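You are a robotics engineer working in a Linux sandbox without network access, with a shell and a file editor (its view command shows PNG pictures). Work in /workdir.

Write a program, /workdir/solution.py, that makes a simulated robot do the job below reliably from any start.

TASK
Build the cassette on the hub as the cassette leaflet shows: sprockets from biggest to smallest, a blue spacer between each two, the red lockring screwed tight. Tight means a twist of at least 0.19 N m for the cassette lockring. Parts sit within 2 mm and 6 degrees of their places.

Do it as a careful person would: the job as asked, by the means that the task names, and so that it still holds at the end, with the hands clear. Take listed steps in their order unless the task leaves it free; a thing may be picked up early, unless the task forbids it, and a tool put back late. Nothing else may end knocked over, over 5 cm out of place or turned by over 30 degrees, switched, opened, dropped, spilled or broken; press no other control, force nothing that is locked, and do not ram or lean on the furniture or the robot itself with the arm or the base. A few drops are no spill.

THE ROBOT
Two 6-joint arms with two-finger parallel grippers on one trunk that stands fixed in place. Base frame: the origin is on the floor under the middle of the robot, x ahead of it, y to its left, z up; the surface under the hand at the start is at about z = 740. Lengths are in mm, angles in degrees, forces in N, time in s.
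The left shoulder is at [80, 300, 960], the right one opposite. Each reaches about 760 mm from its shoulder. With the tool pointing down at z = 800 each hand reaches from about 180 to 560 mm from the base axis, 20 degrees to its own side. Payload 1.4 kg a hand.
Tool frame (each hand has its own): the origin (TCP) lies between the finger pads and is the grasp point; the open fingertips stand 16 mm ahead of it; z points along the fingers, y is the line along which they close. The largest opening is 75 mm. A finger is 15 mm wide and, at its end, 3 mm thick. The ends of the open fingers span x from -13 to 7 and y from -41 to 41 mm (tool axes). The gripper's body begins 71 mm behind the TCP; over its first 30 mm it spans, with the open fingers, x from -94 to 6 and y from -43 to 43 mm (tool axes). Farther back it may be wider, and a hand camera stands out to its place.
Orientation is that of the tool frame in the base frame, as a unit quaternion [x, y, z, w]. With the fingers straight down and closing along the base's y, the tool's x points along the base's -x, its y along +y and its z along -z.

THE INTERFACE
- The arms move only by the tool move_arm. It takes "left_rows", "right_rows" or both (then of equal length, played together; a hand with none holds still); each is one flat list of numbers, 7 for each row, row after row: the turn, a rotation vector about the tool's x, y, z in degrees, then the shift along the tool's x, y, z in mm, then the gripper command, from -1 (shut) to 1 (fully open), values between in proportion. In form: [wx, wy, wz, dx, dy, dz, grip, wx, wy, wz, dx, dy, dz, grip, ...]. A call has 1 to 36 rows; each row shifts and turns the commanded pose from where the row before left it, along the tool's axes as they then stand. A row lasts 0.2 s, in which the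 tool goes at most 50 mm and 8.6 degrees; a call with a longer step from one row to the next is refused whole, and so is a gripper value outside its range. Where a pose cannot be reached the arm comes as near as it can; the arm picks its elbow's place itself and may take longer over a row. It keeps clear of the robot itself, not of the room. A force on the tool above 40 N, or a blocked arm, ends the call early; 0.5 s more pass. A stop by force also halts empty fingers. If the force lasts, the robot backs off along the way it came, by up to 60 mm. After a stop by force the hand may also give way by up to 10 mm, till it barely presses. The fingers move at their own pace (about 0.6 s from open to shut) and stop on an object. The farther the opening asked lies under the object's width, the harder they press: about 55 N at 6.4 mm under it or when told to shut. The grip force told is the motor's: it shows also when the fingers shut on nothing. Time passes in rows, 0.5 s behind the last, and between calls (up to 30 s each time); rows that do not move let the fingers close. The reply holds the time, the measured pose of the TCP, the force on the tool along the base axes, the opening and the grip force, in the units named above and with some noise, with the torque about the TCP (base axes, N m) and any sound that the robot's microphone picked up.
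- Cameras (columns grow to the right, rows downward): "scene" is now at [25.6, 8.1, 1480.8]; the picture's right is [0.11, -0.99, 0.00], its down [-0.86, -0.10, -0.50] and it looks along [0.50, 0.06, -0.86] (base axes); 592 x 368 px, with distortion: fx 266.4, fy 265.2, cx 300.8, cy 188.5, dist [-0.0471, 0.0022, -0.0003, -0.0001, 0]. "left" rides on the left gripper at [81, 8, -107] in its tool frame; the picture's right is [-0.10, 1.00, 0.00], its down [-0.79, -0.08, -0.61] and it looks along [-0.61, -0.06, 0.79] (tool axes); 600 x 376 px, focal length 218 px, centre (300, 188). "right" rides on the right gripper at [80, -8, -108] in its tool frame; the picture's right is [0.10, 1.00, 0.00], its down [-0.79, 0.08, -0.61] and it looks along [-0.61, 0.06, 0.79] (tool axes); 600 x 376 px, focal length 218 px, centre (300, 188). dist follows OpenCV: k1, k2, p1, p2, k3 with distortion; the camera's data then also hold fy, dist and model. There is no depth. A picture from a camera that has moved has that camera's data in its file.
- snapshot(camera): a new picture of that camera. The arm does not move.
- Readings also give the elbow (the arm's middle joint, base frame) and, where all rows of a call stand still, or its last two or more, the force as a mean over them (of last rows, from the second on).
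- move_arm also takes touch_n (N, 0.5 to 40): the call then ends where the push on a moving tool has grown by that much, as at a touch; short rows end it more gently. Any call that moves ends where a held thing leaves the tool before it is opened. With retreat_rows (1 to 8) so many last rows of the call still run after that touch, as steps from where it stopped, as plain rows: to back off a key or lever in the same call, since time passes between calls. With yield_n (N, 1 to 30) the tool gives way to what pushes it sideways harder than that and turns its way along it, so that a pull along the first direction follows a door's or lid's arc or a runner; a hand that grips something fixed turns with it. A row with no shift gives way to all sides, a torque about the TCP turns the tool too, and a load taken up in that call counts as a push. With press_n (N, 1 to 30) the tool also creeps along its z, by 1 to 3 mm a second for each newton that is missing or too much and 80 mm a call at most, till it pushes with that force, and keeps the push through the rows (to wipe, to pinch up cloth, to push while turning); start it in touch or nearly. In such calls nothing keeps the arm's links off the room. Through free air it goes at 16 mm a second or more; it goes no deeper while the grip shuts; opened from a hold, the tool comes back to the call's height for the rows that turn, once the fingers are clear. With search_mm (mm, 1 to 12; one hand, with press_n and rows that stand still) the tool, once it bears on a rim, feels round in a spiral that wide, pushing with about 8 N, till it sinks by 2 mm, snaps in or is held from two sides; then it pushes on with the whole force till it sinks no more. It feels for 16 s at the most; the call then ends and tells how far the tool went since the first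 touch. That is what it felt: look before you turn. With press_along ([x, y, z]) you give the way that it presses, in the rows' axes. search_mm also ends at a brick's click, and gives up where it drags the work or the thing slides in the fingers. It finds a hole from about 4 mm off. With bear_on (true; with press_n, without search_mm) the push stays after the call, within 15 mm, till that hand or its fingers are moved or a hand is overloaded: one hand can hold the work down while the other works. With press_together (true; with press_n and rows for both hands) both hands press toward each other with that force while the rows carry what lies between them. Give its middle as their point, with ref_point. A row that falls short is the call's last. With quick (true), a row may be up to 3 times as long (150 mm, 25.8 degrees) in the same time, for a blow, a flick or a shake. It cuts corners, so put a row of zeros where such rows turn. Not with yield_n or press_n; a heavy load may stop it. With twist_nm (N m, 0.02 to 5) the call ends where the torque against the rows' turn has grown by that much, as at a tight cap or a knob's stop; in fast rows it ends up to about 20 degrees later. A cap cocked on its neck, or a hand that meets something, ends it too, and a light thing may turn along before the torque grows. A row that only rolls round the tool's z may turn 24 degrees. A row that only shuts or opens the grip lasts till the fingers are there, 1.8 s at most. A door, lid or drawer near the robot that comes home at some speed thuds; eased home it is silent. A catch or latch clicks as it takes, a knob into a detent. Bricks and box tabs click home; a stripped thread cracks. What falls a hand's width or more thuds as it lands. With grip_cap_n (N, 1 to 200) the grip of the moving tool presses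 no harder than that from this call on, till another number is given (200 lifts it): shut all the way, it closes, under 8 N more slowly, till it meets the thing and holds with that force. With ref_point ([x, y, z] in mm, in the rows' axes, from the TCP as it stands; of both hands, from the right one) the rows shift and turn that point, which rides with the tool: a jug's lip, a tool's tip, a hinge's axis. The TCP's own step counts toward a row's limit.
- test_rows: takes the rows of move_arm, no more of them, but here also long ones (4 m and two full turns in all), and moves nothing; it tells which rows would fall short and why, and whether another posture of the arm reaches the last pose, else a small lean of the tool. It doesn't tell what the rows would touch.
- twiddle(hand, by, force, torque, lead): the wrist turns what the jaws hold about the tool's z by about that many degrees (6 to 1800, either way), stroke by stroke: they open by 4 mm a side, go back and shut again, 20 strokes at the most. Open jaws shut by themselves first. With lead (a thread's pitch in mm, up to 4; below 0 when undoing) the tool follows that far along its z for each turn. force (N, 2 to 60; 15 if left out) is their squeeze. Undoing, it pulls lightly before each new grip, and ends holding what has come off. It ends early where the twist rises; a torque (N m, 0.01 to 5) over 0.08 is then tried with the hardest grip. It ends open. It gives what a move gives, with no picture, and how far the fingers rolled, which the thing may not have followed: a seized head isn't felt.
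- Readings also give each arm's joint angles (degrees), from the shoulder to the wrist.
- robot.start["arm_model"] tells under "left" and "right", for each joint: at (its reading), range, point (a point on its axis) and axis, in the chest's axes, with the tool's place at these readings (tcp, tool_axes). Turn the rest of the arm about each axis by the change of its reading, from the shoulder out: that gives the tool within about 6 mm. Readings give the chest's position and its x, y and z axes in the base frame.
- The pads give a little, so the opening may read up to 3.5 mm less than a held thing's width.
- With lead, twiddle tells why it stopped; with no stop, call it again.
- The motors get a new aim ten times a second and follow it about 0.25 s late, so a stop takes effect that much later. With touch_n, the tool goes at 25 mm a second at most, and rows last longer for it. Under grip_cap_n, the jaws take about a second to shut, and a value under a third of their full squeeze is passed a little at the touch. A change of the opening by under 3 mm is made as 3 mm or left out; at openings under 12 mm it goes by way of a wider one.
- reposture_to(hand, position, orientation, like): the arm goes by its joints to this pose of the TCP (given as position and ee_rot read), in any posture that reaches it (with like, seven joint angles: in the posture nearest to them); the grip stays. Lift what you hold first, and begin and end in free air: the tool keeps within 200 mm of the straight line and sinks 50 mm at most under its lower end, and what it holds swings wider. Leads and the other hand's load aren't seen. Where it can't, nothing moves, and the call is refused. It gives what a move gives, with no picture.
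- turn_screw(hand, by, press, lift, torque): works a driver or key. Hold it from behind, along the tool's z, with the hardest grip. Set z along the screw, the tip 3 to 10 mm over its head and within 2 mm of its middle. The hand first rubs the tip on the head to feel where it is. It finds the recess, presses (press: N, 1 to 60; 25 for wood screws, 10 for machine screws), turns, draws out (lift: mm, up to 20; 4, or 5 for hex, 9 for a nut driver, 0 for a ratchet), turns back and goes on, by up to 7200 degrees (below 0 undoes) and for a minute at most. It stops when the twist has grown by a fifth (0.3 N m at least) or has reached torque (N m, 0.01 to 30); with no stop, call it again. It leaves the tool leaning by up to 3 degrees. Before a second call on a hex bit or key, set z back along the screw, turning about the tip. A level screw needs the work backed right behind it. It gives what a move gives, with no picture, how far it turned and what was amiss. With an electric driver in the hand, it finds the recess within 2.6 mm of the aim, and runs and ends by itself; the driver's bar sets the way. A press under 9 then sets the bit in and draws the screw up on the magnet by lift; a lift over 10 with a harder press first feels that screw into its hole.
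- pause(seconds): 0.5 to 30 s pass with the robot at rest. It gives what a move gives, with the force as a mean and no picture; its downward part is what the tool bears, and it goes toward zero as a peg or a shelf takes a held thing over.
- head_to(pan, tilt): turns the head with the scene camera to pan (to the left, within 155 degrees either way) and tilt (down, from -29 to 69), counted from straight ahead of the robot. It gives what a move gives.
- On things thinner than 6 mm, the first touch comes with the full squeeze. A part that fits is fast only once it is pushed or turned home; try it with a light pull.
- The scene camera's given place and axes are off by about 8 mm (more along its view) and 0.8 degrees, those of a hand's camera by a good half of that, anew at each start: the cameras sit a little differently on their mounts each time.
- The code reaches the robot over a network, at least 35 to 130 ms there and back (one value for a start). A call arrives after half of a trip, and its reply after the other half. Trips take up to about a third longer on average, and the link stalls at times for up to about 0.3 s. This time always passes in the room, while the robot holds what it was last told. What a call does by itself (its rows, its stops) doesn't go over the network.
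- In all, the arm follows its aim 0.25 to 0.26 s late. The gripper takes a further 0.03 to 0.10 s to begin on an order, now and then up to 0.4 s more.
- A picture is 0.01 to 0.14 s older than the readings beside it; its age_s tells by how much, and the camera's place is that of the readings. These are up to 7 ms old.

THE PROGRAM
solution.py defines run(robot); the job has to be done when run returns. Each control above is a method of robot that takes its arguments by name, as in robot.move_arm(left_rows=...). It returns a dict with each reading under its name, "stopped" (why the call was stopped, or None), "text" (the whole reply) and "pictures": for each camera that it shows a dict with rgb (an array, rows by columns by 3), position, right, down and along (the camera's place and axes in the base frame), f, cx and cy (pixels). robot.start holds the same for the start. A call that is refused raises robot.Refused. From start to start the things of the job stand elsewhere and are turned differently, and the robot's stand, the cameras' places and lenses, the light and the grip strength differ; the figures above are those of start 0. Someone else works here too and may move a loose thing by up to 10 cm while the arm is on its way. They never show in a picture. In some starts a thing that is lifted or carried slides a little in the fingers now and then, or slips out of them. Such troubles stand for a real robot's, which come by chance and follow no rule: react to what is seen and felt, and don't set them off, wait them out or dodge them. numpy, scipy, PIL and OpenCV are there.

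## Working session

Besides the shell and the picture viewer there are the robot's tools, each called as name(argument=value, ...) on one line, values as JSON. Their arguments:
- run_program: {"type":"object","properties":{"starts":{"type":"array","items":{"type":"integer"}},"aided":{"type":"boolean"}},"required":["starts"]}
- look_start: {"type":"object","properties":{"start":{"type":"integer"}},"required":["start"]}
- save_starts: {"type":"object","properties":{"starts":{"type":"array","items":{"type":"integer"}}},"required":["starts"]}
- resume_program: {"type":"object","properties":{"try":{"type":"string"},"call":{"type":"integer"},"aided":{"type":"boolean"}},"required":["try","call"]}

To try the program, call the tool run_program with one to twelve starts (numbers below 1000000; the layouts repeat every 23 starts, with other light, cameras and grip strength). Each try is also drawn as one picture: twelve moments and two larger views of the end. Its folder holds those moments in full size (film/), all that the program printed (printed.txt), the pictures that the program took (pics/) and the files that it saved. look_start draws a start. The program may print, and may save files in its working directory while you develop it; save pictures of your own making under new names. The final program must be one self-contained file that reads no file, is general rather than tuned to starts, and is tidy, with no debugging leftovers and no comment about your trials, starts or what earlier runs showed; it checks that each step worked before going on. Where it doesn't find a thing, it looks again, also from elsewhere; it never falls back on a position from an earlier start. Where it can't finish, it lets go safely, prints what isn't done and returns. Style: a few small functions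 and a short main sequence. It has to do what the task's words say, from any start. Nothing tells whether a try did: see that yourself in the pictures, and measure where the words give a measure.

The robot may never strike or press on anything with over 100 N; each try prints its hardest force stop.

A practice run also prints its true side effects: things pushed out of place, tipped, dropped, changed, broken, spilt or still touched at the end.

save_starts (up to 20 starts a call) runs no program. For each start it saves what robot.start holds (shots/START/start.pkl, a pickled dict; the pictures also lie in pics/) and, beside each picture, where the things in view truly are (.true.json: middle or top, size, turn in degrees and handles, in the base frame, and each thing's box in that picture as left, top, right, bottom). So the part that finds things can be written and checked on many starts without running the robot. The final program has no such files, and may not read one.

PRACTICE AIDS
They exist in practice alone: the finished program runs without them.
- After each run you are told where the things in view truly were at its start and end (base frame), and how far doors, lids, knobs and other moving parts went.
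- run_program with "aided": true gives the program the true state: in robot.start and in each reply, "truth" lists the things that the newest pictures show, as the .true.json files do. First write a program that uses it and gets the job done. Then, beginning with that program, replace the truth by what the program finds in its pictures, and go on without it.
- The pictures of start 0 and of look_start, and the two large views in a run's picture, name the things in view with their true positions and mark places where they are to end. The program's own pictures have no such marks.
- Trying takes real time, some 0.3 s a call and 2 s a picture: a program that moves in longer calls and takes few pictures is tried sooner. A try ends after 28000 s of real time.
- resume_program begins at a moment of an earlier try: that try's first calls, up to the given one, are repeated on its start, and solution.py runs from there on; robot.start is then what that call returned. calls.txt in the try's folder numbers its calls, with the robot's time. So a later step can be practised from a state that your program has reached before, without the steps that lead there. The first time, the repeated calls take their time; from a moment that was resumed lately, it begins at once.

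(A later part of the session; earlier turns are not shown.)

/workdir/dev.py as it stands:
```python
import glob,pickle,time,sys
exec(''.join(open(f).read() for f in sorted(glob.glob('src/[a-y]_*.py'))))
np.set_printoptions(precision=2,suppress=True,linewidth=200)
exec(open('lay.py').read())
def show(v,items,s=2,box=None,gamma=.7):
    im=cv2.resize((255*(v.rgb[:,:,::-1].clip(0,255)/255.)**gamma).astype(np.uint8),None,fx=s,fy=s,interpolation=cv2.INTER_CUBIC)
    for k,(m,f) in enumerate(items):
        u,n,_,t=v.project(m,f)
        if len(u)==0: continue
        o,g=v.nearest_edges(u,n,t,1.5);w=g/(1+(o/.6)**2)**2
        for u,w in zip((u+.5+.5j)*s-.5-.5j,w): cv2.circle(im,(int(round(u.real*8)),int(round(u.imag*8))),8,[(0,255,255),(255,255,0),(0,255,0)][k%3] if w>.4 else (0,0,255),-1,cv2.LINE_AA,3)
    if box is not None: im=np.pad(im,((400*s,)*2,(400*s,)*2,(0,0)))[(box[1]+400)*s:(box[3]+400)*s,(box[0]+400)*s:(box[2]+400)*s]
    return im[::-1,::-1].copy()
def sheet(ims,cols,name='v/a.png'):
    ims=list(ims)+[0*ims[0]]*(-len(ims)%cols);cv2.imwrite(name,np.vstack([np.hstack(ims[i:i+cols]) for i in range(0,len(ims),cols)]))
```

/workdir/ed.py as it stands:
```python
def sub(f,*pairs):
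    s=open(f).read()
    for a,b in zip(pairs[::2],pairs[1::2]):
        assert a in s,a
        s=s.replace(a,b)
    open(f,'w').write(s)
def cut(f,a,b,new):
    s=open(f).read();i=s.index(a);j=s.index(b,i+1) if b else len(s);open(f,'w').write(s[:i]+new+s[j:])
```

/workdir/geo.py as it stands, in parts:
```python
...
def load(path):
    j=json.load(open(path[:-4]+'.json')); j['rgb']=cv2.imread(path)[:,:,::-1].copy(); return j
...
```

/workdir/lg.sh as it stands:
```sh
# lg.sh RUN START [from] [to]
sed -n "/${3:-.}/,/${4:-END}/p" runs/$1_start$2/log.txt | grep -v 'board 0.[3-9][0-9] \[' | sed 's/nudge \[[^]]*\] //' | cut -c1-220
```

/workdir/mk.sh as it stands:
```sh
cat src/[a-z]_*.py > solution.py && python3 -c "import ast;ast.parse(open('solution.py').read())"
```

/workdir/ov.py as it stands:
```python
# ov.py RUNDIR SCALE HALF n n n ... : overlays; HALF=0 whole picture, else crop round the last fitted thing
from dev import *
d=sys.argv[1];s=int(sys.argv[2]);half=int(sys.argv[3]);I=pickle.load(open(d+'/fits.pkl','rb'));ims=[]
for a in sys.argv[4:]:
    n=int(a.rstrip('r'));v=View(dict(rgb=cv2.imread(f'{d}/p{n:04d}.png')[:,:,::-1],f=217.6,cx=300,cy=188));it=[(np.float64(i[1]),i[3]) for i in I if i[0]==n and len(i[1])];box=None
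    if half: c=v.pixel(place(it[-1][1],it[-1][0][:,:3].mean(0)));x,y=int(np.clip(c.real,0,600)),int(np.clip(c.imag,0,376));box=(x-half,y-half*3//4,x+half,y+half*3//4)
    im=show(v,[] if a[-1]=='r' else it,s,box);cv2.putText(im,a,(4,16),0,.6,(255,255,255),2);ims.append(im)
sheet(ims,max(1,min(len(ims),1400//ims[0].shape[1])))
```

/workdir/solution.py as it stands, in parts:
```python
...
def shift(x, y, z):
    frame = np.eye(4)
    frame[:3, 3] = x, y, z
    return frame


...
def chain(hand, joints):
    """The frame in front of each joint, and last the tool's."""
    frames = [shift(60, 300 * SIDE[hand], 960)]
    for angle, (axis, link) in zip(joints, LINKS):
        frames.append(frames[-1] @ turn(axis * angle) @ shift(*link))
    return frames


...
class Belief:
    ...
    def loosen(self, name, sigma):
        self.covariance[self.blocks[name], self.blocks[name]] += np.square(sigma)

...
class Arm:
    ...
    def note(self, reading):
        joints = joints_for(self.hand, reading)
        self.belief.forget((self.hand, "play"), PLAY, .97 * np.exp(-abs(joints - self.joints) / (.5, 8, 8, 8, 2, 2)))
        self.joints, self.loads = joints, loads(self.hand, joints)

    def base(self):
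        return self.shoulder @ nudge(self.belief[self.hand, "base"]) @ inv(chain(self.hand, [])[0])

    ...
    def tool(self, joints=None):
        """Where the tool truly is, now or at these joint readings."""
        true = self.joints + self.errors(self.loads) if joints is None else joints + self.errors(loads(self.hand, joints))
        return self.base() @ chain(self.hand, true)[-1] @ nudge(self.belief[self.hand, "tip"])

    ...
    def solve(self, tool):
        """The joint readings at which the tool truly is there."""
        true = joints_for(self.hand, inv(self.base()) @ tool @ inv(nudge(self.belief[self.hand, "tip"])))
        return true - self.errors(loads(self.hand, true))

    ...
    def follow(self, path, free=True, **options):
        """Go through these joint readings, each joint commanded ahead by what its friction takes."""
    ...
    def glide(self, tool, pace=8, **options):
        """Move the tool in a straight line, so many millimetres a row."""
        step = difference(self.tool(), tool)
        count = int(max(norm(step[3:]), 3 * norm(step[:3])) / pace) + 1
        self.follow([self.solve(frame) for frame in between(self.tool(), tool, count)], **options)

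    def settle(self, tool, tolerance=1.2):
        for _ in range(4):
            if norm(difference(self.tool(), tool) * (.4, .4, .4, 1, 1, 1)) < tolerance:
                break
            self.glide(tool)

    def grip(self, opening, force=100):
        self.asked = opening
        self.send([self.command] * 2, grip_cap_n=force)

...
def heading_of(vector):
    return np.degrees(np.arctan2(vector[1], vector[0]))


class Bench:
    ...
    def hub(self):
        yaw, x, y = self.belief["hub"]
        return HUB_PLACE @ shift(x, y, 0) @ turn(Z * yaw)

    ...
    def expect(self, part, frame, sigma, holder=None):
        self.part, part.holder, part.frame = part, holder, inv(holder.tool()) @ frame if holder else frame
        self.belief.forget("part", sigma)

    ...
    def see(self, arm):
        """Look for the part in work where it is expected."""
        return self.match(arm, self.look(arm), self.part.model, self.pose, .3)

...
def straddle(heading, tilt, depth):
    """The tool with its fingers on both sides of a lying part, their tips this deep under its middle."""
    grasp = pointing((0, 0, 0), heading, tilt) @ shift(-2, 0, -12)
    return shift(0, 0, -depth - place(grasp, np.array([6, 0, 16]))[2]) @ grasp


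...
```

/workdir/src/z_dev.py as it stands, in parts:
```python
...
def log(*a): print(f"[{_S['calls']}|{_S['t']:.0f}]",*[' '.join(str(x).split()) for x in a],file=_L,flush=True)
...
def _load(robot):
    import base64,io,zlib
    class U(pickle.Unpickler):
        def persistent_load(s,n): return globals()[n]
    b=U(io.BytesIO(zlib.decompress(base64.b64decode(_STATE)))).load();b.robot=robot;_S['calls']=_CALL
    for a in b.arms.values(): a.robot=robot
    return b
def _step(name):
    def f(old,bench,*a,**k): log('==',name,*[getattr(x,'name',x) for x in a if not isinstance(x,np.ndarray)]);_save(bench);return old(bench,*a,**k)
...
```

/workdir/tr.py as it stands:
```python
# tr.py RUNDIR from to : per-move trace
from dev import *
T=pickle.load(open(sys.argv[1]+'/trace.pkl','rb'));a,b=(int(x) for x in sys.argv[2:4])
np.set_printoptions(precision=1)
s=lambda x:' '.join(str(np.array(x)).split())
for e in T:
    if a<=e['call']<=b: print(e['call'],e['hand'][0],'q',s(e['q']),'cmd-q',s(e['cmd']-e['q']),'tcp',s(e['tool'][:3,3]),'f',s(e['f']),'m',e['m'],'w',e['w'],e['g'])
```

run_program(starts=[0,2,4,6,7,13])

```text
start 0: the program ran to its end; ended at 756 s after 455 calls; force stops 0; side effects: cs hub is still touched; cs cog17 is still touched; picture: runs/014_start0/film.png
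truly, at the start (base frame, mm): twenty-eight tooth sprocket middle [548.0, 152.0, 811.0], turned -85.0 degrees; cassette spacer middle [494.0, -98.0, 763.0], turned -85.0 degrees; twenty-five tooth sprocket middle [527.0, 400.0, 805.0], turned -85.0 degrees; cassette spacer middle [500.0, -173.0, 763.0], turned -85.0 degrees; twenty-three tooth sprocket middle [588.0, -305.0, 801.0], turned -85.0 degrees; cassette spacer middle [506.0, -247.0, 763.0], turned -85.0 degrees; twenty-one tooth sprocket middle [567.0, -65.0, 797.0], turned -85.0 degrees; cassette spacer middle [513.0, -322.0, 763.0], turned -85.0 degrees; nineteen tooth sprocket middle [537.0, 278.0, 793.0], turned -85.0 degrees; cassette spacer middle [419.0, -104.0, 763.0], turned -85.0 degrees; seventeen tooth sprocket middle [577.0, -182.0, 789.0], turned -85.0 degrees; cassette spacer middle [425.0, -179.0, 763.0], turned -85.0 degrees; fifteen tooth sprocket middle [420.0, 316.0, 763.0], turned 20.0 degrees; cassette spacer middle [432.0, -254.0, 763.0], turned -85.0 degrees; fourteen tooth sprocket middle [412.0, 408.0, 763.0], turned 13.0 degrees; cassette spacer middle [438.0, -328.0, 763.0], turned -85.0 degrees
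truly, at the end (base frame, mm): twenty-eight tooth sprocket middle [432.0, 28.0, 850.0], turned -124.0 degrees; cassette spacer middle [432.0, 27.0, 870.0], turned -75.0 degrees; twenty-five tooth sprocket middle [432.0, 27.0, 855.0], turned -84.0 degrees; twenty-three tooth sprocket middle [433.0, 28.0, 859.0], turned 75.0 degrees; twenty-one tooth sprocket middle [432.0, 28.0, 864.0], turned 155.0 degrees; nineteen tooth sprocket middle [432.0, 28.0, 868.0], turned -85.0 degrees; seventeen tooth sprocket middle [431.0, 27.0, 889.0], turned 115.0 degrees; fifteen tooth sprocket middle [420.0, 316.0, 763.0], turned 20.0 degrees; fourteen tooth sprocket middle [412.0, 408.0, 763.0], turned 13.0 degrees; thirteen tooth sprocket middle [427.0, 226.0, 763.0], turned 6.0 degrees; cassette lockring middle [434.0, 147.0, 761.0], turned -85.0 degrees; hub in its jig middle [432.0, 28.0, 826.0], turned -85.0 degrees; cassette board middle [482.0, 32.0, 755.0], turned -85.0 degrees; pedal leaflet middle [815.0, -170.0, 873.0], turned -85.0 degrees; cassette leaflet middle [743.0, 278.0, 873.0], turned -78.0 degrees

start 2: the program ran to its end; ended at 49 s after 23 calls; force stops 0; side effects: none; picture: runs/014_start2/film.png
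truly, at the start (base frame, mm): twenty-eight tooth sprocket middle [588.0, 33.0, 811.0], turned -97.0 degrees; cassette spacer middle [483.0, -200.0, 763.0], turned -97.0 degrees; twenty-five tooth sprocket middle [618.0, 280.0, 805.0], turned -97.0 degrees; cassette spacer middle [474.0, -275.0, 763.0], turned -97.0 degrees; twenty-three tooth sprocket middle [533.0, -422.0, 801.0], turned -97.0 degrees; cassette spacer middle [465.0, -349.0, 763.0], turned -97.0 degrees; twenty-one tooth sprocket middle [562.0, -183.0, 797.0], turned -97.0 degrees; cassette spacer middle [456.0, -424.0, 763.0], turned -97.0 degrees; nineteen tooth sprocket middle [604.0, 159.0, 793.0], turned -97.0 degrees; cassette spacer middle [409.0, -191.0, 763.0], turned -97.0 degrees; seventeen tooth sprocket middle [548.0, -300.0, 789.0], turned -97.0 degrees; cassette spacer middle [400.0, -266.0, 763.0], turned -97.0 degrees; fifteen tooth sprocket middle [496.0, 220.0, 763.0], turned 8.0 degrees; cassette spacer middle [391.0, -340.0, 763.0], turned -97.0 degrees; cassette spacer middle [382.0, -414.0, 763.0], turned -97.0 degrees; thirteen tooth sprocket middle [486.0, 131.0, 763.0], turned -6.0 degrees
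truly, at the end (base frame, mm): twenty-eight tooth sprocket middle [569.0, 35.0, 769.0], turned 1.0 degrees; cassette spacer middle [483.0, -200.0, 763.0], turned -97.0 degrees; twenty-five tooth sprocket middle [618.0, 280.0, 805.0], turned -97.0 degrees; cassette spacer middle [474.0, -275.0, 763.0], turned -97.0 degrees; twenty-three tooth sprocket middle [533.0, -422.0, 801.0], turned -97.0 degrees; cassette spacer middle [465.0, -349.0, 763.0], turned -97.0 degrees; twenty-one tooth sprocket middle [562.0, -183.0, 797.0], turned -97.0 degrees; cassette spacer middle [456.0, -424.0, 763.0], turned -97.0 degrees; nineteen tooth sprocket middle [604.0, 159.0, 793.0], turned -97.0 degrees; cassette spacer middle [409.0, -191.0, 763.0], turned -97.0 degrees; seventeen tooth sprocket middle [548.0, -300.0, 789.0], turned -97.0 degrees; cassette spacer middle [400.0, -266.0, 763.0], turned -97.0 degrees; fifteen tooth sprocket middle [496.0, 220.0, 763.0], turned 8.0 degrees; cassette spacer middle [391.0, -340.0, 763.0], turned -97.0 degrees; fourteen tooth sprocket middle [508.0, 311.0, 763.0], turned 1.0 degrees; cassette spacer middle [382.0, -414.0, 763.0], turned -97.0 degrees

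start 4: the program ran to its end; ended at 188 s after 99 calls; force stops 0; side effects: none; picture: runs/014_start4/film.png
truly, at the start (base frame, mm): twenty-eight tooth sprocket middle [558.0, 98.0, 811.0], turned -92.0 degrees; cassette spacer middle [473.0, -144.0, 763.0], turned -92.0 degrees; twenty-five tooth sprocket middle [566.0, 346.0, 805.0], turned -92.0 degrees; cassette spacer middle [471.0, -219.0, 763.0], turned -92.0 degrees; twenty-three tooth sprocket middle [542.0, -361.0, 801.0], turned -92.0 degrees; cassette spacer middle [468.0, -294.0, 763.0], turned -92.0 degrees; twenty-one tooth sprocket middle [550.0, -120.0, 797.0], turned -92.0 degrees; cassette spacer middle [465.0, -369.0, 763.0], turned -92.0 degrees; nineteen tooth sprocket middle [562.0, 224.0, 793.0], turned -92.0 degrees; cassette spacer middle [398.0, -141.0, 763.0], turned -92.0 degrees; seventeen tooth sprocket middle [546.0, -238.0, 789.0], turned -92.0 degrees; cassette spacer middle [396.0, -216.0, 763.0], turned -92.0 degrees; fifteen tooth sprocket middle [450.0, 276.0, 763.0], turned 13.0 degrees; cassette spacer middle [393.0, -291.0, 763.0], turned -92.0 degrees; fourteen tooth sprocket middle [453.0, 368.0, 763.0], turned 6.0 degrees; cassette spacer middle [390.0, -366.0, 763.0], turned -92.0 degrees
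truly, at the end (base frame, mm): twenty-eight tooth sprocket middle [558.0, 98.0, 811.0], turned -92.0 degrees; cassette spacer middle [473.0, -144.0, 763.0], turned -92.0 degrees; twenty-five tooth sprocket middle [566.0, 346.0, 805.0], turned -92.0 degrees; cassette spacer middle [471.0, -219.0, 763.0], turned -92.0 degrees; twenty-three tooth sprocket middle [542.0, -361.0, 801.0], turned -92.0 degrees; cassette spacer middle [468.0, -294.0, 763.0], turned -92.0 degrees; twenty-one tooth sprocket middle [550.0, -120.0, 797.0], turned -92.0 degrees; cassette spacer middle [465.0, -369.0, 763.0], turned -92.0 degrees; nineteen tooth sprocket middle [562.0, 224.0, 793.0], turned -92.0 degrees; cassette spacer middle [398.0, -141.0, 763.0], turned -92.0 degrees; seventeen tooth sprocket middle [546.0, -238.0, 789.0], turned -92.0 degrees; cassette spacer middle [396.0, -216.0, 763.0], turned -92.0 degrees; fifteen tooth sprocket middle [450.0, 276.0, 763.0], turned 13.0 degrees; cassette spacer middle [393.0, -291.0, 763.0], turned -92.0 degrees; fourteen tooth sprocket middle [453.0, 368.0, 763.0], turned 6.0 degrees; cassette spacer middle [390.0, -366.0, 763.0], turned -92.0 degrees

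start 6: the program ran to its end; ended at 417 s after 246 calls; force stops 0; side effects: cs lockring is still touched; picture: runs/014_start6/film.png
truly, at the start (base frame, mm): twenty-eight tooth sprocket middle [554.0, 53.0, 811.0], turned -96.0 degrees; cassette spacer middle [452.0, -182.0, 763.0], turned -96.0 degrees; twenty-five tooth sprocket middle [582.0, 299.0, 805.0], turned -96.0 degrees; cassette spacer middle [443.0, -256.0, 763.0], turned -96.0 degrees; twenty-three tooth sprocket middle [503.0, -403.0, 801.0], turned -96.0 degrees; cassette spacer middle [435.0, -331.0, 763.0], turned -96.0 degrees; twenty-one tooth sprocket middle [530.0, -164.0, 797.0], turned -96.0 degrees; cassette spacer middle [427.0, -405.0, 763.0], turned -96.0 degrees; nineteen tooth sprocket middle [568.0, 178.0, 793.0], turned -96.0 degrees; cassette spacer middle [377.0, -174.0, 763.0], turned -96.0 degrees; seventeen tooth sprocket middle [517.0, -281.0, 789.0], turned -96.0 degrees; cassette spacer middle [369.0, -248.0, 763.0], turned -96.0 degrees; fifteen tooth sprocket middle [460.0, 238.0, 763.0], turned 9.0 degrees; cassette spacer middle [360.0, -323.0, 763.0], turned -96.0 degrees; fourteen tooth sprocket middle [471.0, 330.0, 763.0], turned 2.0 degrees; cassette spacer middle [352.0, -397.0, 763.0], turned -96.0 degrees
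truly, at the end (base frame, mm): twenty-eight tooth sprocket middle [554.0, 53.0, 811.0], turned -96.0 degrees; cassette spacer middle [452.0, -182.0, 763.0], turned -96.0 degrees; twenty-five tooth sprocket middle [582.0, 299.0, 805.0], turned -96.0 degrees; cassette spacer middle [443.0, -256.0, 763.0], turned -96.0 degrees; twenty-three tooth sprocket middle [503.0, -403.0, 801.0], turned -96.0 degrees; cassette spacer middle [435.0, -331.0, 763.0], turned -96.0 degrees; twenty-one tooth sprocket middle [530.0, -164.0, 797.0], turned -96.0 degrees; cassette spacer middle [427.0, -405.0, 763.0], turned -96.0 degrees; nineteen tooth sprocket middle [568.0, 178.0, 793.0], turned -96.0 degrees; seventeen tooth sprocket middle [517.0, -281.0, 789.0], turned -96.0 degrees; fifteen tooth sprocket middle [417.0, -46.0, 852.0], turned -16.0 degrees; fourteen tooth sprocket middle [417.0, -47.0, 857.0], turned -56.0 degrees; cassette spacer middle [352.0, -397.0, 763.0], turned -96.0 degrees; thirteen tooth sprocket middle [416.0, -46.0, 861.0], turned -15.0 degrees; cassette lockring middle [416.0, -46.0, 893.0], turned -96.0 degrees; hub in its jig middle [416.0, -46.0, 826.0], turned -96.0 degrees
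solution.py:221: RuntimeWarning: invalid value encountered in sqrt
  rise = norm(profile[:, 2:] - profile[:, :-2], axis=-1) / np.sqrt(4 * profile.mean((1, 2))[:, None] + 100)

start 7: the program ran to its end; ended at 189 s after 93 calls; force stops 0; side effects: cs cog23 is still touched; picture: runs/014_start7/film.png
truly, at the start (base frame, mm): twenty-eight tooth sprocket middle [603.0, 51.0, 811.0], turned -85.0 degrees; cassette spacer middle [550.0, -199.0, 763.0], turned -85.0 degrees; twenty-five tooth sprocket middle [580.0, 298.0, 805.0], turned -85.0 degrees; cassette spacer middle [557.0, -274.0, 763.0], turned -85.0 degrees; twenty-three tooth sprocket middle [646.0, -406.0, 801.0], turned -85.0 degrees; cassette spacer middle [564.0, -349.0, 763.0], turned -85.0 degrees; twenty-one tooth sprocket middle [623.0, -166.0, 797.0], turned -85.0 degrees; cassette spacer middle [571.0, -423.0, 763.0], turned -85.0 degrees; nineteen tooth sprocket middle [591.0, 177.0, 793.0], turned -85.0 degrees; cassette spacer middle [475.0, -206.0, 763.0], turned -85.0 degrees; seventeen tooth sprocket middle [634.0, -283.0, 789.0], turned -85.0 degrees; cassette spacer middle [482.0, -281.0, 763.0], turned -85.0 degrees; fifteen tooth sprocket middle [474.0, 214.0, 763.0], turned 20.0 degrees; cassette spacer middle [489.0, -356.0, 763.0], turned -85.0 degrees; fourteen tooth sprocket middle [465.0, 305.0, 763.0], turned 13.0 degrees; cassette spacer middle [496.0, -430.0, 763.0], turned -85.0 degrees
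truly, at the end (base frame, mm): twenty-eight tooth sprocket middle [488.0, -74.0, 850.0], turned -123.0 degrees; cassette spacer middle [550.0, -199.0, 763.0], turned -85.0 degrees; twenty-five tooth sprocket middle [488.0, -74.0, 852.0], turned -123.0 degrees; cassette spacer middle [557.0, -274.0, 763.0], turned -85.0 degrees; twenty-three tooth sprocket middle [660.0, -404.0, 823.0], turned 1.0 degrees; cassette spacer middle [564.0, -349.0, 763.0], turned -85.0 degrees; twenty-one tooth sprocket middle [623.0, -166.0, 797.0], turned -85.0 degrees; cassette spacer middle [571.0, -423.0, 763.0], turned -85.0 degrees; nineteen tooth sprocket middle [591.0, 177.0, 793.0], turned -85.0 degrees; cassette spacer middle [475.0, -206.0, 763.0], turned -85.0 degrees; seventeen tooth sprocket middle [634.0, -283.0, 789.0], turned -85.0 degrees; cassette spacer middle [482.0, -281.0, 763.0], turned -85.0 degrees; fifteen tooth sprocket middle [474.0, 214.0, 763.0], turned 20.0 degrees; cassette spacer middle [489.0, -356.0, 763.0], turned -85.0 degrees; fourteen tooth sprocket middle [465.0, 305.0, 763.0], turned 13.0 degrees; cassette spacer middle [496.0, -430.0, 763.0], turned -85.0 degrees

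start 13: the program ran to its end; ended at 623 s after 360 calls; force stops 0; side effects: cs hub is still touched; cs cog17 is still touched; picture: runs/014_start13/film.png
truly, at the start (base frame, mm): twenty-eight tooth sprocket middle [522.0, 201.0, 811.0], turned -83.0 degrees; cassette spacer middle [476.0, -51.0, 763.0], turned -83.0 degrees; twenty-five tooth sprocket middle [493.0, 447.0, 805.0], turned -83.0 degrees; cassette spacer middle [485.0, -125.0, 763.0], turned -83.0 degrees; twenty-three tooth sprocket middle [577.0, -255.0, 801.0], turned -83.0 degrees; cassette spacer middle [494.0, -200.0, 763.0], turned -83.0 degrees; twenty-one tooth sprocket middle [548.0, -15.0, 797.0], turned -83.0 degrees; cassette spacer middle [503.0, -274.0, 763.0], turned -83.0 degrees; nineteen tooth sprocket middle [507.0, 326.0, 793.0], turned -83.0 degrees; cassette spacer middle [402.0, -60.0, 763.0], turned -83.0 degrees; seventeen tooth sprocket middle [562.0, -133.0, 789.0], turned -83.0 degrees; cassette spacer middle [410.0, -134.0, 763.0], turned -83.0 degrees; fifteen tooth sprocket middle [389.0, 360.0, 763.0], turned 22.0 degrees; cassette spacer middle [419.0, -209.0, 763.0], turned -83.0 degrees; fourteen tooth sprocket middle [378.0, 452.0, 763.0], turned 15.0 degrees; cassette spacer middle [428.0, -283.0, 763.0], turned -83.0 degrees
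truly, at the end (base frame, mm): twenty-eight tooth sprocket middle [411.0, 73.0, 850.0], turned -122.0 degrees; cassette spacer middle [411.0, 73.0, 870.0], turned -73.0 degrees; twenty-five tooth sprocket middle [411.0, 73.0, 855.0], turned -84.0 degrees; cassette spacer middle [485.0, -125.0, 763.0], turned -83.0 degrees; twenty-three tooth sprocket middle [411.0, 74.0, 859.0], turned 116.0 degrees; twenty-one tooth sprocket middle [411.0, 73.0, 864.0], turned 156.0 degrees; cassette spacer middle [503.0, -274.0, 763.0], turned -83.0 degrees; nineteen tooth sprocket middle [411.0, 73.0, 868.0], turned -83.0 degrees; seventeen tooth sprocket middle [410.0, 72.0, 891.0], turned 117.0 degrees; fifteen tooth sprocket middle [389.0, 360.0, 763.0], turned 22.0 degrees; fourteen tooth sprocket middle [378.0, 452.0, 763.0], turned 15.0 degrees; thirteen tooth sprocket middle [399.0, 271.0, 763.0], turned 8.0 degrees; cassette lockring middle [409.0, 191.0, 761.0], turned -83.0 degrees; hub in its jig middle [411.0, 73.0, 826.0], turned -83.0 degrees; cassette board middle [460.0, 79.0, 755.0], turned -83.0 degrees; pedal leaflet middle [799.0, -112.0, 873.0], turned -83.0 degrees
```

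```bash
cd /workdir; sh lg.sh 014 4 '== screw' | grep -v 'grip\|settle' | cut -c1-190; for s in 2 6 7; do echo START $s; sh lg.sh 014 $s '==' | tail -10 | cut -c1-190; done
```

```text
[21|38] == screw_on
[23|43] part 0.63 ONHUB [ -1.8 1. 917.8] tilt [ 0.4 -0.4] phase -0.2 inhand [ 1.6 -0.2 12.5]
[25|44] part 0.63 ONHUB [ -0.1 -0.5 904.9] tilt [-0.2 0. ] phase -0.1 inhand [ 1.7 -0.2 12.4]
[31|52] part 0.49 ONHUB [ -0.7 0.7 895.8] tilt [-0.5 -0.1] phase 0.2 inhand [ 1.6 -0.2 12.5]
[31|52] force 52.8 attempts 1
[35|60] part 0.50 ONHUB [ -0.1 -0.4 895.2] tilt [-0.3 -0.5] phase 9.8
[41|72] turn 80 -80 now -79.2 [0.17, -0.09, 0.12] [-14.7, 6.9, -0.5]
[45|79] part 0.52 ONHUB [ -0.1 -0.3 894.7] tilt [-0.6 -0.5] phase 9.9
[48|87] turn 80 -80 now -79.6 [0.07, -0.11, 0.12] [-15.5, 8.1, 0.6]
[52|94] part 0.51 ONHUB [ -0. -0.1 894.2] tilt [-0.5 -0.5] phase 10.0
[56|103] turn 80 -80 now -79.5 [-0.16, -0.32, -0.04] [3.3, -2.0, 2.2]
[60|110] part 0.53 ONHUB [ -0. -0.2 893.8] tilt [-0.5 -0.4] phase 10.1
[64|119] turn 80 -80 now -79.5 [0.0, -0.04, 0.12] [4.2, -3.7, 2.6]
[68|125] part 0.50 ONHUB [ 0. -0.2 893.3] tilt [-0.5 -0.5] phase 10.0
[73|136] turn 80 -80 now -79.2 [0.04, -0.01, 0.05] [0.5, -0.8, 0.5]
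[77|144] part 0.49 ONHUB [ -0.2 -0.3 892.9] tilt [-0.5 -0.5] phase 9.9
[80|153] turn 80 -80 now -79.5 [0.1, 0.01, 0.12] [2.0, -2.5, 1.9]
[84|160] part 0.47 ONHUB [ 0. -0.1 892.4] tilt [-0.5 -0.4] phase 10.1
[90|172] turn 80 -80 now -80.3 [0.04, -0.13, 0.03] [-9.7, 2.2, 0.0]
[94|180] part 0.47 ONHUB [ 0.2 -0. 891.9] tilt [-0.5 -0.7] phase 10.2
[99|188] !! move_arm ['stopped in row 8 (left hand): the held thing left the tool; the commanded pose is now the measured one']
[99|188] EXC [('screw_on', 895), ('follow', 482), ('<lambda>', 932), ('_se', 957), ('send', 473)] Trouble('the left arm stopped: stopped in row 8 (left hand): the held thing left the tool; t
[99|188] END real 330 cpu 10
START 2
[12|23] == take_standing 28-tooth sprocket
[14|27] part 0.59 at [ -0.6 -0. 810.7] tilt [-57.3 -0. ] phase 0.1
[18|40] settle l 1 [-0.9 0.5 -0.8]
[20|41] settle l 1 [-0.7 -0.3 -1. ]
[21|44] grip (0, 4) -> 2.8 27.9 q [-15. 67. 23. 69. -53. 68.]
[21|44] after [-1.3 -0.4 -4.4] lean 6.0
[22|46] lifted [-2.4 -0.6 -1.5] 2.8 26.5 [-4.5, -0.6, -8.4]
[23|49] !! move_arm ['stopped in row 9 (left hand): the held thing left the tool; the commanded pose is now the measured one']
[23|49] EXC [('take_standing', 755), ('follow', 482), ('<lambda>', 932), ('_se', 957), ('send', 473)] Trouble('the left arm stopped: stopped in row 9 (left hand): the held thing left the too
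[23|49] END real 57 cpu 7
START 6
[234|394] settle l 1 [ 0.3 -0.1 0.5]
[235|395] grip (0, 30) -> 41.9 28.2 q [-47. 58. 22. 98. 22. -78.]
[236|400] turn 80 -72 now -71.3 [0.11, 0.2, 0.04] [-1.7, -0.2, 0.5]
[238|402] grip (54,) -> 54.0 0.0 q [-39. 54. 29. 92. -28. 79.]
[240|406] part 0.46 ONHUB [ 0.2 -0.1 892.3] tilt [-0.3 0. ] phase 9.9
[244|410] settle l 4 [-1. 1.3 -0.8]
[245|412] grip (0, 30) -> 41.9 29.2 q [-47. 57. 22. 99. 22. -78.]
[246|417] !! move_arm ['stopped in row 17 (left hand): the held thing left the tool; the commanded pose is now the measured one']
[246|417] EXC [('screw_on', 895), ('follow', 482), ('<lambda>', 932), ('_se', 957), ('send', 473)] Trouble('the left arm stopped: stopped in row 17 (left hand): the held thing left the tool;
[246|417] END real 932 cpu 37
START 7
[79|158] == take_standing 23-tooth sprocket
[81|161] part 0.46 at [ -1. -458.8 800.8] tilt [-57.2 0.4] phase -19.2
[85|178] settle r 1 [1.2 0.7 0.3]
[90|182] settle r 4 [-0.3 1.1 2. ]
[91|186] grip (0, 4) -> 5.3 8.0 q [ 4. 71. 28. 65. -40. -98.]
[91|186] after [-2.1 0.2 -1.1] lean 12.0
[92|188] lifted [-0.5 2.2 9.2] 5.3 4.8 [4.8, 1.6, -5.7]
[93|189] !! move_arm ['stopped in row 7 (right hand): the held thing left the tool; the commanded pose is now the measured one']
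[93|189] EXC [('take_standing', 755), ('follow', 482), ('<lambda>', 932), ('_se', 957), ('send', 473)] Trouble('the right arm stopped: stopped in row 7 (right hand): the held thing left the 
[93|189] END real 276 cpu 17
```

```bash
cd /workdir && for s in 0 13 6 7; do grep -o 'attempts.*' runs/014_start$s/log.txt | cut -c10- | tr '\n' ' '; echo; done; sh lg.sh 014 13 '17-tooth' | grep -v 'settle'| cut -c1-130 | head -24
```

```text
1 1 1 2 3 3 1 3 1 1 
1 1 1 1 1 1 1 1 1 1 
1 1 1 1 1 2 1 
1 1 
[290|516] == take_standing 17-tooth sprocket
[292|522] part 0.48 at [ -0.7 -335.9 789. ] tilt [-57.3 -0.5] phase -4.1
[303|541] grip (0, 4) -> 1.6 27.0 q [ 16. 65. 24. 82. 22. -80.]
[303|541] after [-0.2 -0.4 -6.4] lean 0.0
[304|543] lifted [ 2.8 -0.2 31.5] 1.6 27.3 [6.2, 1.5, -3.3]
[305|544] grip (0,) -> 1.6 27.4 q [ 16. 63. 19. 87. 22. -80.]
[306|545] == put_on
[309|556] part 0.58 ONHUB [ -0.9 -0.1 913.3] tilt [1.2 1.6] phase 1.1 inhand [ 9.6 0.3 30.5]
[314|559] part 0.56 ONHUB [ -1.5 -0.2 899.5] tilt [0.4 2.1] phase 0.1 inhand [ 9.8 0.1 30.5]
[319|566] part 0.58 ONHUB [ 1.5 -0.5 890. ] tilt [-0.8 1.8] phase 0.2 inhand [10.1 0.1 30.3]
[324|570] part 0.60 ONHUB [ -0.5 0. 890.5] tilt [0.4 2. ] phase 0.3 inhand [10.2 0.1 30.3]
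[326|576] part 0.60 ONHUB [ 0.2 -0.6 890.5] tilt [-0.3 1.4] phase 0.3 inhand [10.3 0.3 30.1]
[328|577] part 0.59 ONHUB [ 0.2 -0.4 890.9] tilt [-0.2 1.7] phase 0.1 inhand [10.4 0.2 30.2]
[330|583] part 0.59 ONHUB [ -0.1 -0.7 890.3] tilt [-0.3 1.4] phase 0.8 inhand [10.5 0.2 30. ]
[332|584] part 0.59 ONHUB [ 0. -0.2 891.1] tilt [0.1 1.9] phase -0.1 inhand [10.5 0.2 30.1]
[335|591] part 0.60 ONHUB [ 0.5 -0.6 890.4] tilt [-0.4 1.6] phase 0.6 inhand [10.3 0.3 30. ]
[340|594] part 0.57 ONHUB [ 0.3 0.4 890.9] tilt [0.5 2.2] phase -0.2 inhand [10.3 0.2 30.1]
[344|602] part 0.56 ONHUB [ -1.2 -0.5 890.5] tilt [-0.5 1.2] phase 1.1 inhand [10.6 0.4 29.9]
[348|604] part 0.59 ONHUB [ -0.7 0.6 891.3] tilt [0.5 1.8] phase 0.1 inhand [10.5 0.4 30.2]
[352|612] part 0.55 ONHUB [ -1.5 -0.3 890.6] tilt [-0.2 1.5] phase 0.7 inhand [10.6 0.4 30.1]
[354|613] part 0.55 ONHUB [ -1.4 -0.1 890.9] tilt [0.3 2. ] phase 0.7 inhand [10.8 0.3 30.1]
[360|622] part 0.58 ONHUB [ -0.2 -0.5 890.4] tilt [-0.9 1.3] phase 0.6 inhand [10.9 0.6 29.8]
[360|622] EXC [('step', 912), ('<lambda>', 932), ('f', 989), ('put_on', 848), ('thread_on', 834)] Trouble("it doesn't go onto the 
[360|622] END real 1525 cpu 60
```

```bash
cd /workdir && python3 tr.py runs/014_start4 97 99; python3 tr.py runs/014_start6 244 246; python3 tr.py runs/014_start2 20 23; python3 tr.py runs/014_start7 90 93; python3 tr.py runs/014_start13 302 303; cat runs/014_start6/printed.txt; python3 -c "
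from PIL import Image
a=Image.open('runs/014_start6/film.png').crop((0,600,1280,1000));b=Image.open('runs/014_start2/film.png').crop((0,400,1280,1000));c=Image.new('RGB',(1280,1000));c.paste(a,(0,0));c.paste(b,(0,400));c.save('v/a.png')"
```

```text
97 l q [-43.7 52.4 31.2 95.2 25.6 -86.5] cmd-q [-0.3 0.1 -1.4 0.8 0.5 -0.4] tcp [-128. -116.6 904.3] f [-3.9 4.2 -1.8] m [-0.07, 0.02, 0.01] w 54.2 0.0
98 l q [-43.7 52.6 30.9 95.6 25.8 -86.6] cmd-q [-0.3 -0.1 -1. 0.5 0.3 -0.3] tcp [-127.9 -116.1 904.4] f [ 4.2 -3.6 0.6] m [-0.05, 0.06, -0.06] w 40.2 25.9
99 l q [-41. 36.3 59.8 56.9 14.3 -27.8] cmd-q [ 5.5 15.9 -27. 36.7 -40.5 108.2] tcp [-106.1 -115.6 914.7] f [-0.3 0.6 -1.1] m [-0.02, -0.12, 0.04] w 0.0 3.3
244 l q [-46.6 57.5 22.3 98.3 22.4 -78. ] cmd-q [-0.2 -0.2 -2.2 1.1 0.1 -0.2] tcp [-129.4 -115.7 903.7] f [ 5. -5.8 0.4] m [0.04, 0.04, -0.03] w 54.0 0.1
245 l q [-46.6 57. 21.6 98.5 22.4 -78. ] cmd-q [-0.2 0.3 -1.5 0.9 0.1 -0.2] tcp [-128.2 -116.9 911. ] f [-4.2 5.5 0.7] m [0.03, 0.04, -0.06] w 41.9 29.2
246 l q [-40.6 43.6 47.4 68.3 -24.3 46.1] cmd-q [ 2. 12.7 -20.9 25.9 -4.2 33.6] tcp [-123.1 -130.5 913.9] f [-5.7 2.8 -2.8] m [-0.06, -0.03, 0.07] w 4.0 0.1
20 l q [-14.7 67.1 22.5 69.4 -52.6 66.9] cmd-q [ 0.2 0.6 0.8 -0.8 -0.6 0.2] tcp [ -2.2 20.8 865.1] f [ 5.8 -0.2 0.8] m [0.13, 0.09, 0.06] w 29.4 0.1
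21 l q [-14.7 67.2 23. 69.1 -52.7 67.7] cmd-q [ 0.2 0.5 0.3 -0.5 -0.5 -0.6] tcp [ -2.8 20.8 861.6] f [ 1. -1. 1.3] m [0.22, 0.13, -0.54] w 2.8 27.9
22 l q [-14.9 68. 20.2 72. -51.8 68.6] cmd-q [ 0.3 -3.9 -1.6 0.7 -1.1 -2. ] tcp [ -3.8 20.5 864.5] f [-4.5 -0.6 -8.4] m [-0.26, 0.11, -0.62] w 2.8 26.5
23 l q [-14.6 63.4 19.6 70.9 -53.7 66.4] cmd-q [ 0.2 0.3 -1.2 1.3 -0.8 0.2] tcp [ 4.6 17.5 916.4] f [ 0.1 -0.2 -0.2] m [-0.01, -0.02, 0.04] w 0.0 44.6
90 r q [ 3.9 70.8 26.9 66.4 -40.1 -99.4] cmd-q [-0.1 0.4 1.3 -0.7 -0.2 -0. ] tcp [ -2.9 -450.9 851.4] f [5.6 0.6 0.9] m [0.05, 0.06, 0.05] w 30.4 0.0
91 r q [ 3.9 70.8 27.8 65.4 -40.4 -97.8] cmd-q [-0.1 0.5 0.4 0.2 0.1 -1.6] tcp [ -4.7 -451.8 848.3] f [-2.8 -0.3 1.3] m [0.12, -0.03, -0.29] w 5.3 8.0
92 r q [ 3.7 70.7 24.5 69.5 -38.4 -98.8] cmd-q [-0.2 -2.9 -0.8 0.6 -2.4 -1.3] tcp [ -3.2 -449.9 858.6] f [ 4.8 1.6 -5.7] m [0.2, -0.13, -0.14] w 5.3 4.8
93 r q [ 3.7 68.9 23.3 69.7 -40.6 -99.9] cmd-q [ 0.3 -1.5 0.2 -0.2 -2. -0.2] tcp [ 1.8 -453.6 888. ] f [ 7.3 1.8 -0.6] m [-0.05, 0.06, -0.04] w 0.9 41.6
302 r q [ 16.2 64.8 25.6 82.7 22.4 -80.1] cmd-q [-0.1 1.1 -1.4 0.6 0.1 0.3] tcp [ -7.5 -339.8 819.9] f [-15.6 -3.9 -1.4] m [0.04, -0.08, 0.05] w 30.0 0.2
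303 r q [ 16.1 65.4 24. 82.4 22.2 -80.2] cmd-q [-0. 0.4 0.1 1. 0.3 0.4] tcp [ -0.9 -339.7 820.8] f [-9. -2. 0.3] m [0.09, -0.15, -0.02] w 1.6 27.0
solution.py:221: RuntimeWarning: invalid value encountered in sqrt
  rise = norm(profile[:, 2:] - profile[:, :-2], axis=-1) / np.sqrt(4 * profile.mean((1, 2))[:, None] + 100)
```

View /workdir/v/a.png

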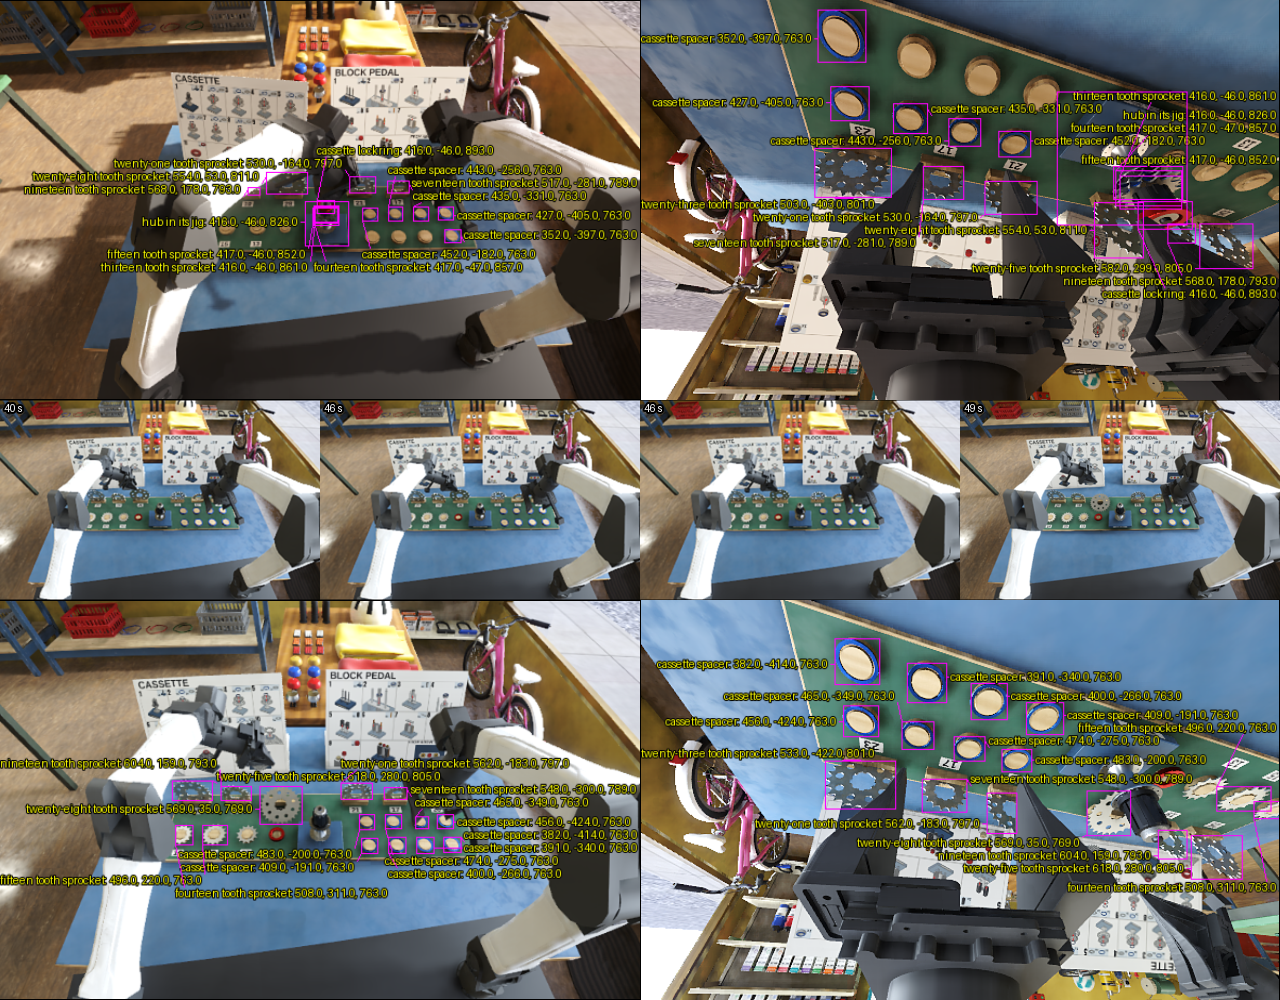

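```bash
cd /workdir
cat > res.py <<'E'
# res.py RUNDIR CALL 'expr using b' [extra.py] : build solution.py for resume_program
import sys,zlib,base64,os,glob,pickle,re
d,c=sys.argv[1],int(sys.argv[2]);n=max(k for k in(int(re.findall(r'state(\d+)',f)[0]) for f in glob.glob(d+'/state*.pkl')) if k<=c)
T={e['hand']:(e['cmd'].tolist(),e['q'].tolist(),e['w']) for e in pickle.load(open(d+'/trace.pkl','rb')) if n<e['call']<=c}
os.system('sh mk.sh');s=base64.b64encode(zlib.compress(open(f'{d}/state{n}.pkl','rb').read()))
open('solution.py','a').write(f'\n_STATE={s!r}\n_CALL={c}\n_SYNC={T}\n_RESUME=lambda b:{sys.argv[3]}\n'+''.join(open(f).read() for f in sys.argv[4:]))
E
python3 - <<'E'
from ed import *
sub('src/z_dev.py',"    for a in b.arms.values(): a.robot=robot\n","    for a in b.arms.values(): a.robot=robot\n    for h,(c,q,w) in _SYNC.items(): a=b.arms[h];a.command=chain(h,c)[-1];a.note(chain(h,q)[-1]);a.opening=w\n")
sub('src/b_vision.py',"4 * profile.mean((1, 2))","4 * abs(profile).mean((1, 2))")
E
cat > x.py <<'E'
def exp(bench):
    part=bench.part;arm=part.holder;arm.asked=54;z=891.9
    ahead = heading_of(bench.hub()[:3, 3] - arm.shoulder[:3, 3])
    angle_now = lambda: (heading_of(arm.tool()[:3, 2]) - ahead + 180) % 360 - 180
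    at = lambda angle, lift=0: shift(*bench.hub()[:2, 3], z + lift) @ straddle(ahead + angle, 22, 4.7)@shift(2,0,0)
    for stroke in range(3):
        bench.expect(part, bench.hub() @ shift(0, 0, z), [1, 1, 1, .3, .3, 1.5])
        arm.follow([arm.solve(at(angle, 3)) for angle in np.linspace(angle_now(), 50, 14)])
        bench.belief.loosen("hub", [8, 2, 2])
        bench.see(arm);arm.settle(at(50));arm.glide(arm.tool(),free=False);arm.grip(0,30)
        for a in range(42,-51,-8):
            arm.follow([arm.solve(at(x)) for x in (a+4,a)],free=False)
            lag=angle_now()-a
            log('  turn',a,'lag %.1f'%lag,(arm.tool()-at(a))[:3,3],arm.reply['left_ft_torque'],arm.reply['left_contact_force'],arm.opening)
            if lag>7: break
        arm.glide(arm.tool(),free=False);arm.grip(54)
    bench.expect(part, bench.hub() @ shift(0, 0, z), [1, 1, 1, .3, .3, 1.5]);bench.belief.loosen("hub", [8, 2, 2]);bench.see(arm)
E
python3 res.py runs/014_start6 240 'exp(b)' x.py
```

```text
(no output)
```

resume_program(try="014_start6", call=240)

```text
start 6: the program ran to its end; ended at 446 s after 33 calls; force stops 0; side effects: cs lockring is still touched; picture: runs/015_start6/film.png
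truly, at the start (base frame, mm): twenty-eight tooth sprocket middle [554.0, 53.0, 811.0], turned -96.0 degrees; cassette spacer middle [452.0, -182.0, 763.0], turned -96.0 degrees; twenty-five tooth sprocket middle [582.0, 299.0, 805.0], turned -96.0 degrees; cassette spacer middle [443.0, -256.0, 763.0], turned -96.0 degrees; twenty-three tooth sprocket middle [503.0, -403.0, 801.0], turned -96.0 degrees; cassette spacer middle [435.0, -331.0, 763.0], turned -96.0 degrees; twenty-one tooth sprocket middle [530.0, -164.0, 797.0], turned -96.0 degrees; cassette spacer middle [427.0, -405.0, 763.0], turned -96.0 degrees; nineteen tooth sprocket middle [568.0, 178.0, 793.0], turned -96.0 degrees; cassette spacer middle [377.0, -174.0, 763.0], turned -96.0 degrees; seventeen tooth sprocket middle [517.0, -281.0, 789.0], turned -96.0 degrees; cassette spacer middle [369.0, -248.0, 763.0], turned -96.0 degrees; fifteen tooth sprocket middle [460.0, 238.0, 763.0], turned 9.0 degrees; cassette spacer middle [360.0, -323.0, 763.0], turned -96.0 degrees; fourteen tooth sprocket middle [471.0, 330.0, 763.0], turned 2.0 degrees; cassette spacer middle [352.0, -397.0, 763.0], turned -96.0 degrees
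truly, at the end (base frame, mm): twenty-eight tooth sprocket middle [554.0, 53.0, 811.0], turned -96.0 degrees; cassette spacer middle [452.0, -182.0, 763.0], turned -96.0 degrees; twenty-five tooth sprocket middle [582.0, 299.0, 805.0], turned -96.0 degrees; cassette spacer middle [443.0, -256.0, 763.0], turned -96.0 degrees; twenty-three tooth sprocket middle [503.0, -403.0, 801.0], turned -96.0 degrees; cassette spacer middle [435.0, -331.0, 763.0], turned -96.0 degrees; twenty-one tooth sprocket middle [530.0, -164.0, 797.0], turned -96.0 degrees; cassette spacer middle [427.0, -405.0, 763.0], turned -96.0 degrees; nineteen tooth sprocket middle [568.0, 178.0, 793.0], turned -96.0 degrees; seventeen tooth sprocket middle [517.0, -281.0, 789.0], turned -96.0 degrees; fifteen tooth sprocket middle [417.0, -46.0, 852.0], turned -16.0 degrees; fourteen tooth sprocket middle [417.0, -47.0, 857.0], turned -56.0 degrees; cassette spacer middle [352.0, -397.0, 763.0], turned -96.0 degrees; thirteen tooth sprocket middle [416.0, -46.0, 861.0], turned -16.0 degrees; cassette lockring middle [416.0, -46.0, 893.0], turned -96.0 degrees; hub in its jig middle [416.0, -46.0, 826.0], turned -97.0 degrees
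```

```bash
cd /workdir; sed 's/nudge \[[^]]*\] //' runs/015_start6/log.txt | cut -c1-170; python3 ov.py runs/015_start6 4 58 $(ls runs/015_start6/p0*.png | sed 's/.*p0//; s/.png/r/')
```

```text
[242|410] pic242 l board 0.61 [-0.1 -1.2 -0.3] hub 0.54 [0.8 1.1 0.5]
[242|410] part 0.45 ONHUB [ -0.6 -0.2 892.8] tilt [0.1 0. ] phase 9.2
[244|413] grip (0, 30) -> 41.3 27.8 q [-45. 48. 40. 79. 14. -45.]
[245|414] turn 42 lag 0.9 [ 0.1 1.2 -2.2] [0.23, -0.06, 0.11] [-1.9, -1.0, 1.2] 41.3
[246|415] turn 34 lag 1.1 [ 0. 1.1 -1.7] [0.12, 0.07, 0.12] [8.6, -9.5, 2.5] 41.3
[247|416] turn 26 lag 1.0 [ 0.2 1.3 -1.9] [0.06, 0.09, 0.14] [9.5, -10.7, 1.2] 41.3
[248|417] turn 18 lag 1.3 [ 0.1 1.2 -2.4] [-0.02, -0.08, 0.08] [0.0, -0.4, 0.0] 41.3
[249|418] turn 10 lag 0.9 [ 0.2 1.1 -1.8] [0.04, 0.03, 0.14] [4.8, -6.0, -0.3] 41.3
[250|419] turn 2 lag 0.8 [ 0.1 1.1 -2. ] [0.11, 0.07, 0.19] [4.9, -5.3, 1.9] 41.3
[251|420] turn -6 lag 1.3 [-0.1 1. -2.8] [0.0, -0.13, 0.27] [-6.7, 4.7, -0.1] 41.3
[252|421] turn -14 lag 1.9 [-0.2 0.7 -2.7] [-0.04, -0.01, 0.29] [-4.6, 3.2, -0.6] 41.3
[253|422] turn -22 lag 1.6 [ 0.2 0.8 -2.7] [-0.03, -0.16, 0.44] [-8.9, 4.7, -0.3] 41.3
[254|423] turn -30 lag 1.0 [ 0. 1.1 -2.6] [0.02, -0.11, 0.55] [-9.4, 5.4, 0.7] 41.9
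[255|424] turn -38 lag 0.8 [-0.3 2.1 -2.3] [-0.01, -0.09, 0.41] [-8.6, 6.2, 0.3] 41.9
[256|425] turn -46 lag 1.4 [ 0.3 -0.1 -1.6] [-0.02, -0.13, 0.25] [-4.0, 1.7, 0.7] 41.1
[258|427] grip (54,) -> 54.1 0.0 q [-41. 48. 41. 77. -19. 49.]
[260|431] pic260 l board 0.63 [1.1 0.9 0.6] hub 0.53 [0.1 0.7 0.2]
[260|431] part 0.44 ONHUB [ 0.3 0.1 892.1] tilt [-0.1 0.2] phase 10.7
[264|434] settle l 4 [ 1.2 -1.2 2.1]
[266|437] grip (0, 30) -> 41.1 27.4 q [-45. 48. 39. 80. 14. -45.]
[267|438] turn 42 lag 1.5 [3.2 1.6 1.5] [0.3, 0.07, 0.6] [6.8, -10.0, 3.3] 41.7
[268|439] turn 34 lag 1.7 [ 3.4 -0.1 1.4] [-0.01, -0.01, 0.44] [4.5, -3.8, 1.8] 41.9
[269|441] turn 26 lag 0.3 [ 6.4 -0.5 1.3] [0.02, 0.05, 0.13] [5.6, -5.7, 1.3] 40.3
[270|442] turn 18 lag 1.7 [ 5.4 -0.5 1.1] [0.02, -0.05, 0.46] [4.1, -5.7, 1.4] 40.0
[271|443] turn 10 lag 3.2 [ 6.8 -1.5 1.4] [0.23, 0.01, 0.57] [4.7, -6.4, 0.4] 40.4
[272|444] turn 2 lag 0.3 [12.8 -7.2 3.9] [0.01, 0.01, 0.05] [0.7, -1.7, -0.9] 34.5
[273|446] !! move_arm ['stopped in row 2 (left hand): the held thing left the tool; the commanded pose is now the measured one']
[273|446] EXC [('exp', 1026), ('follow', 482), ('<lambda>', 932), ('_se', 957), ('send', 473)] Trouble('the left arm stopped: stopped in row 2 (left hand): the held thing
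[273|446] END real 909 cpu 2
```

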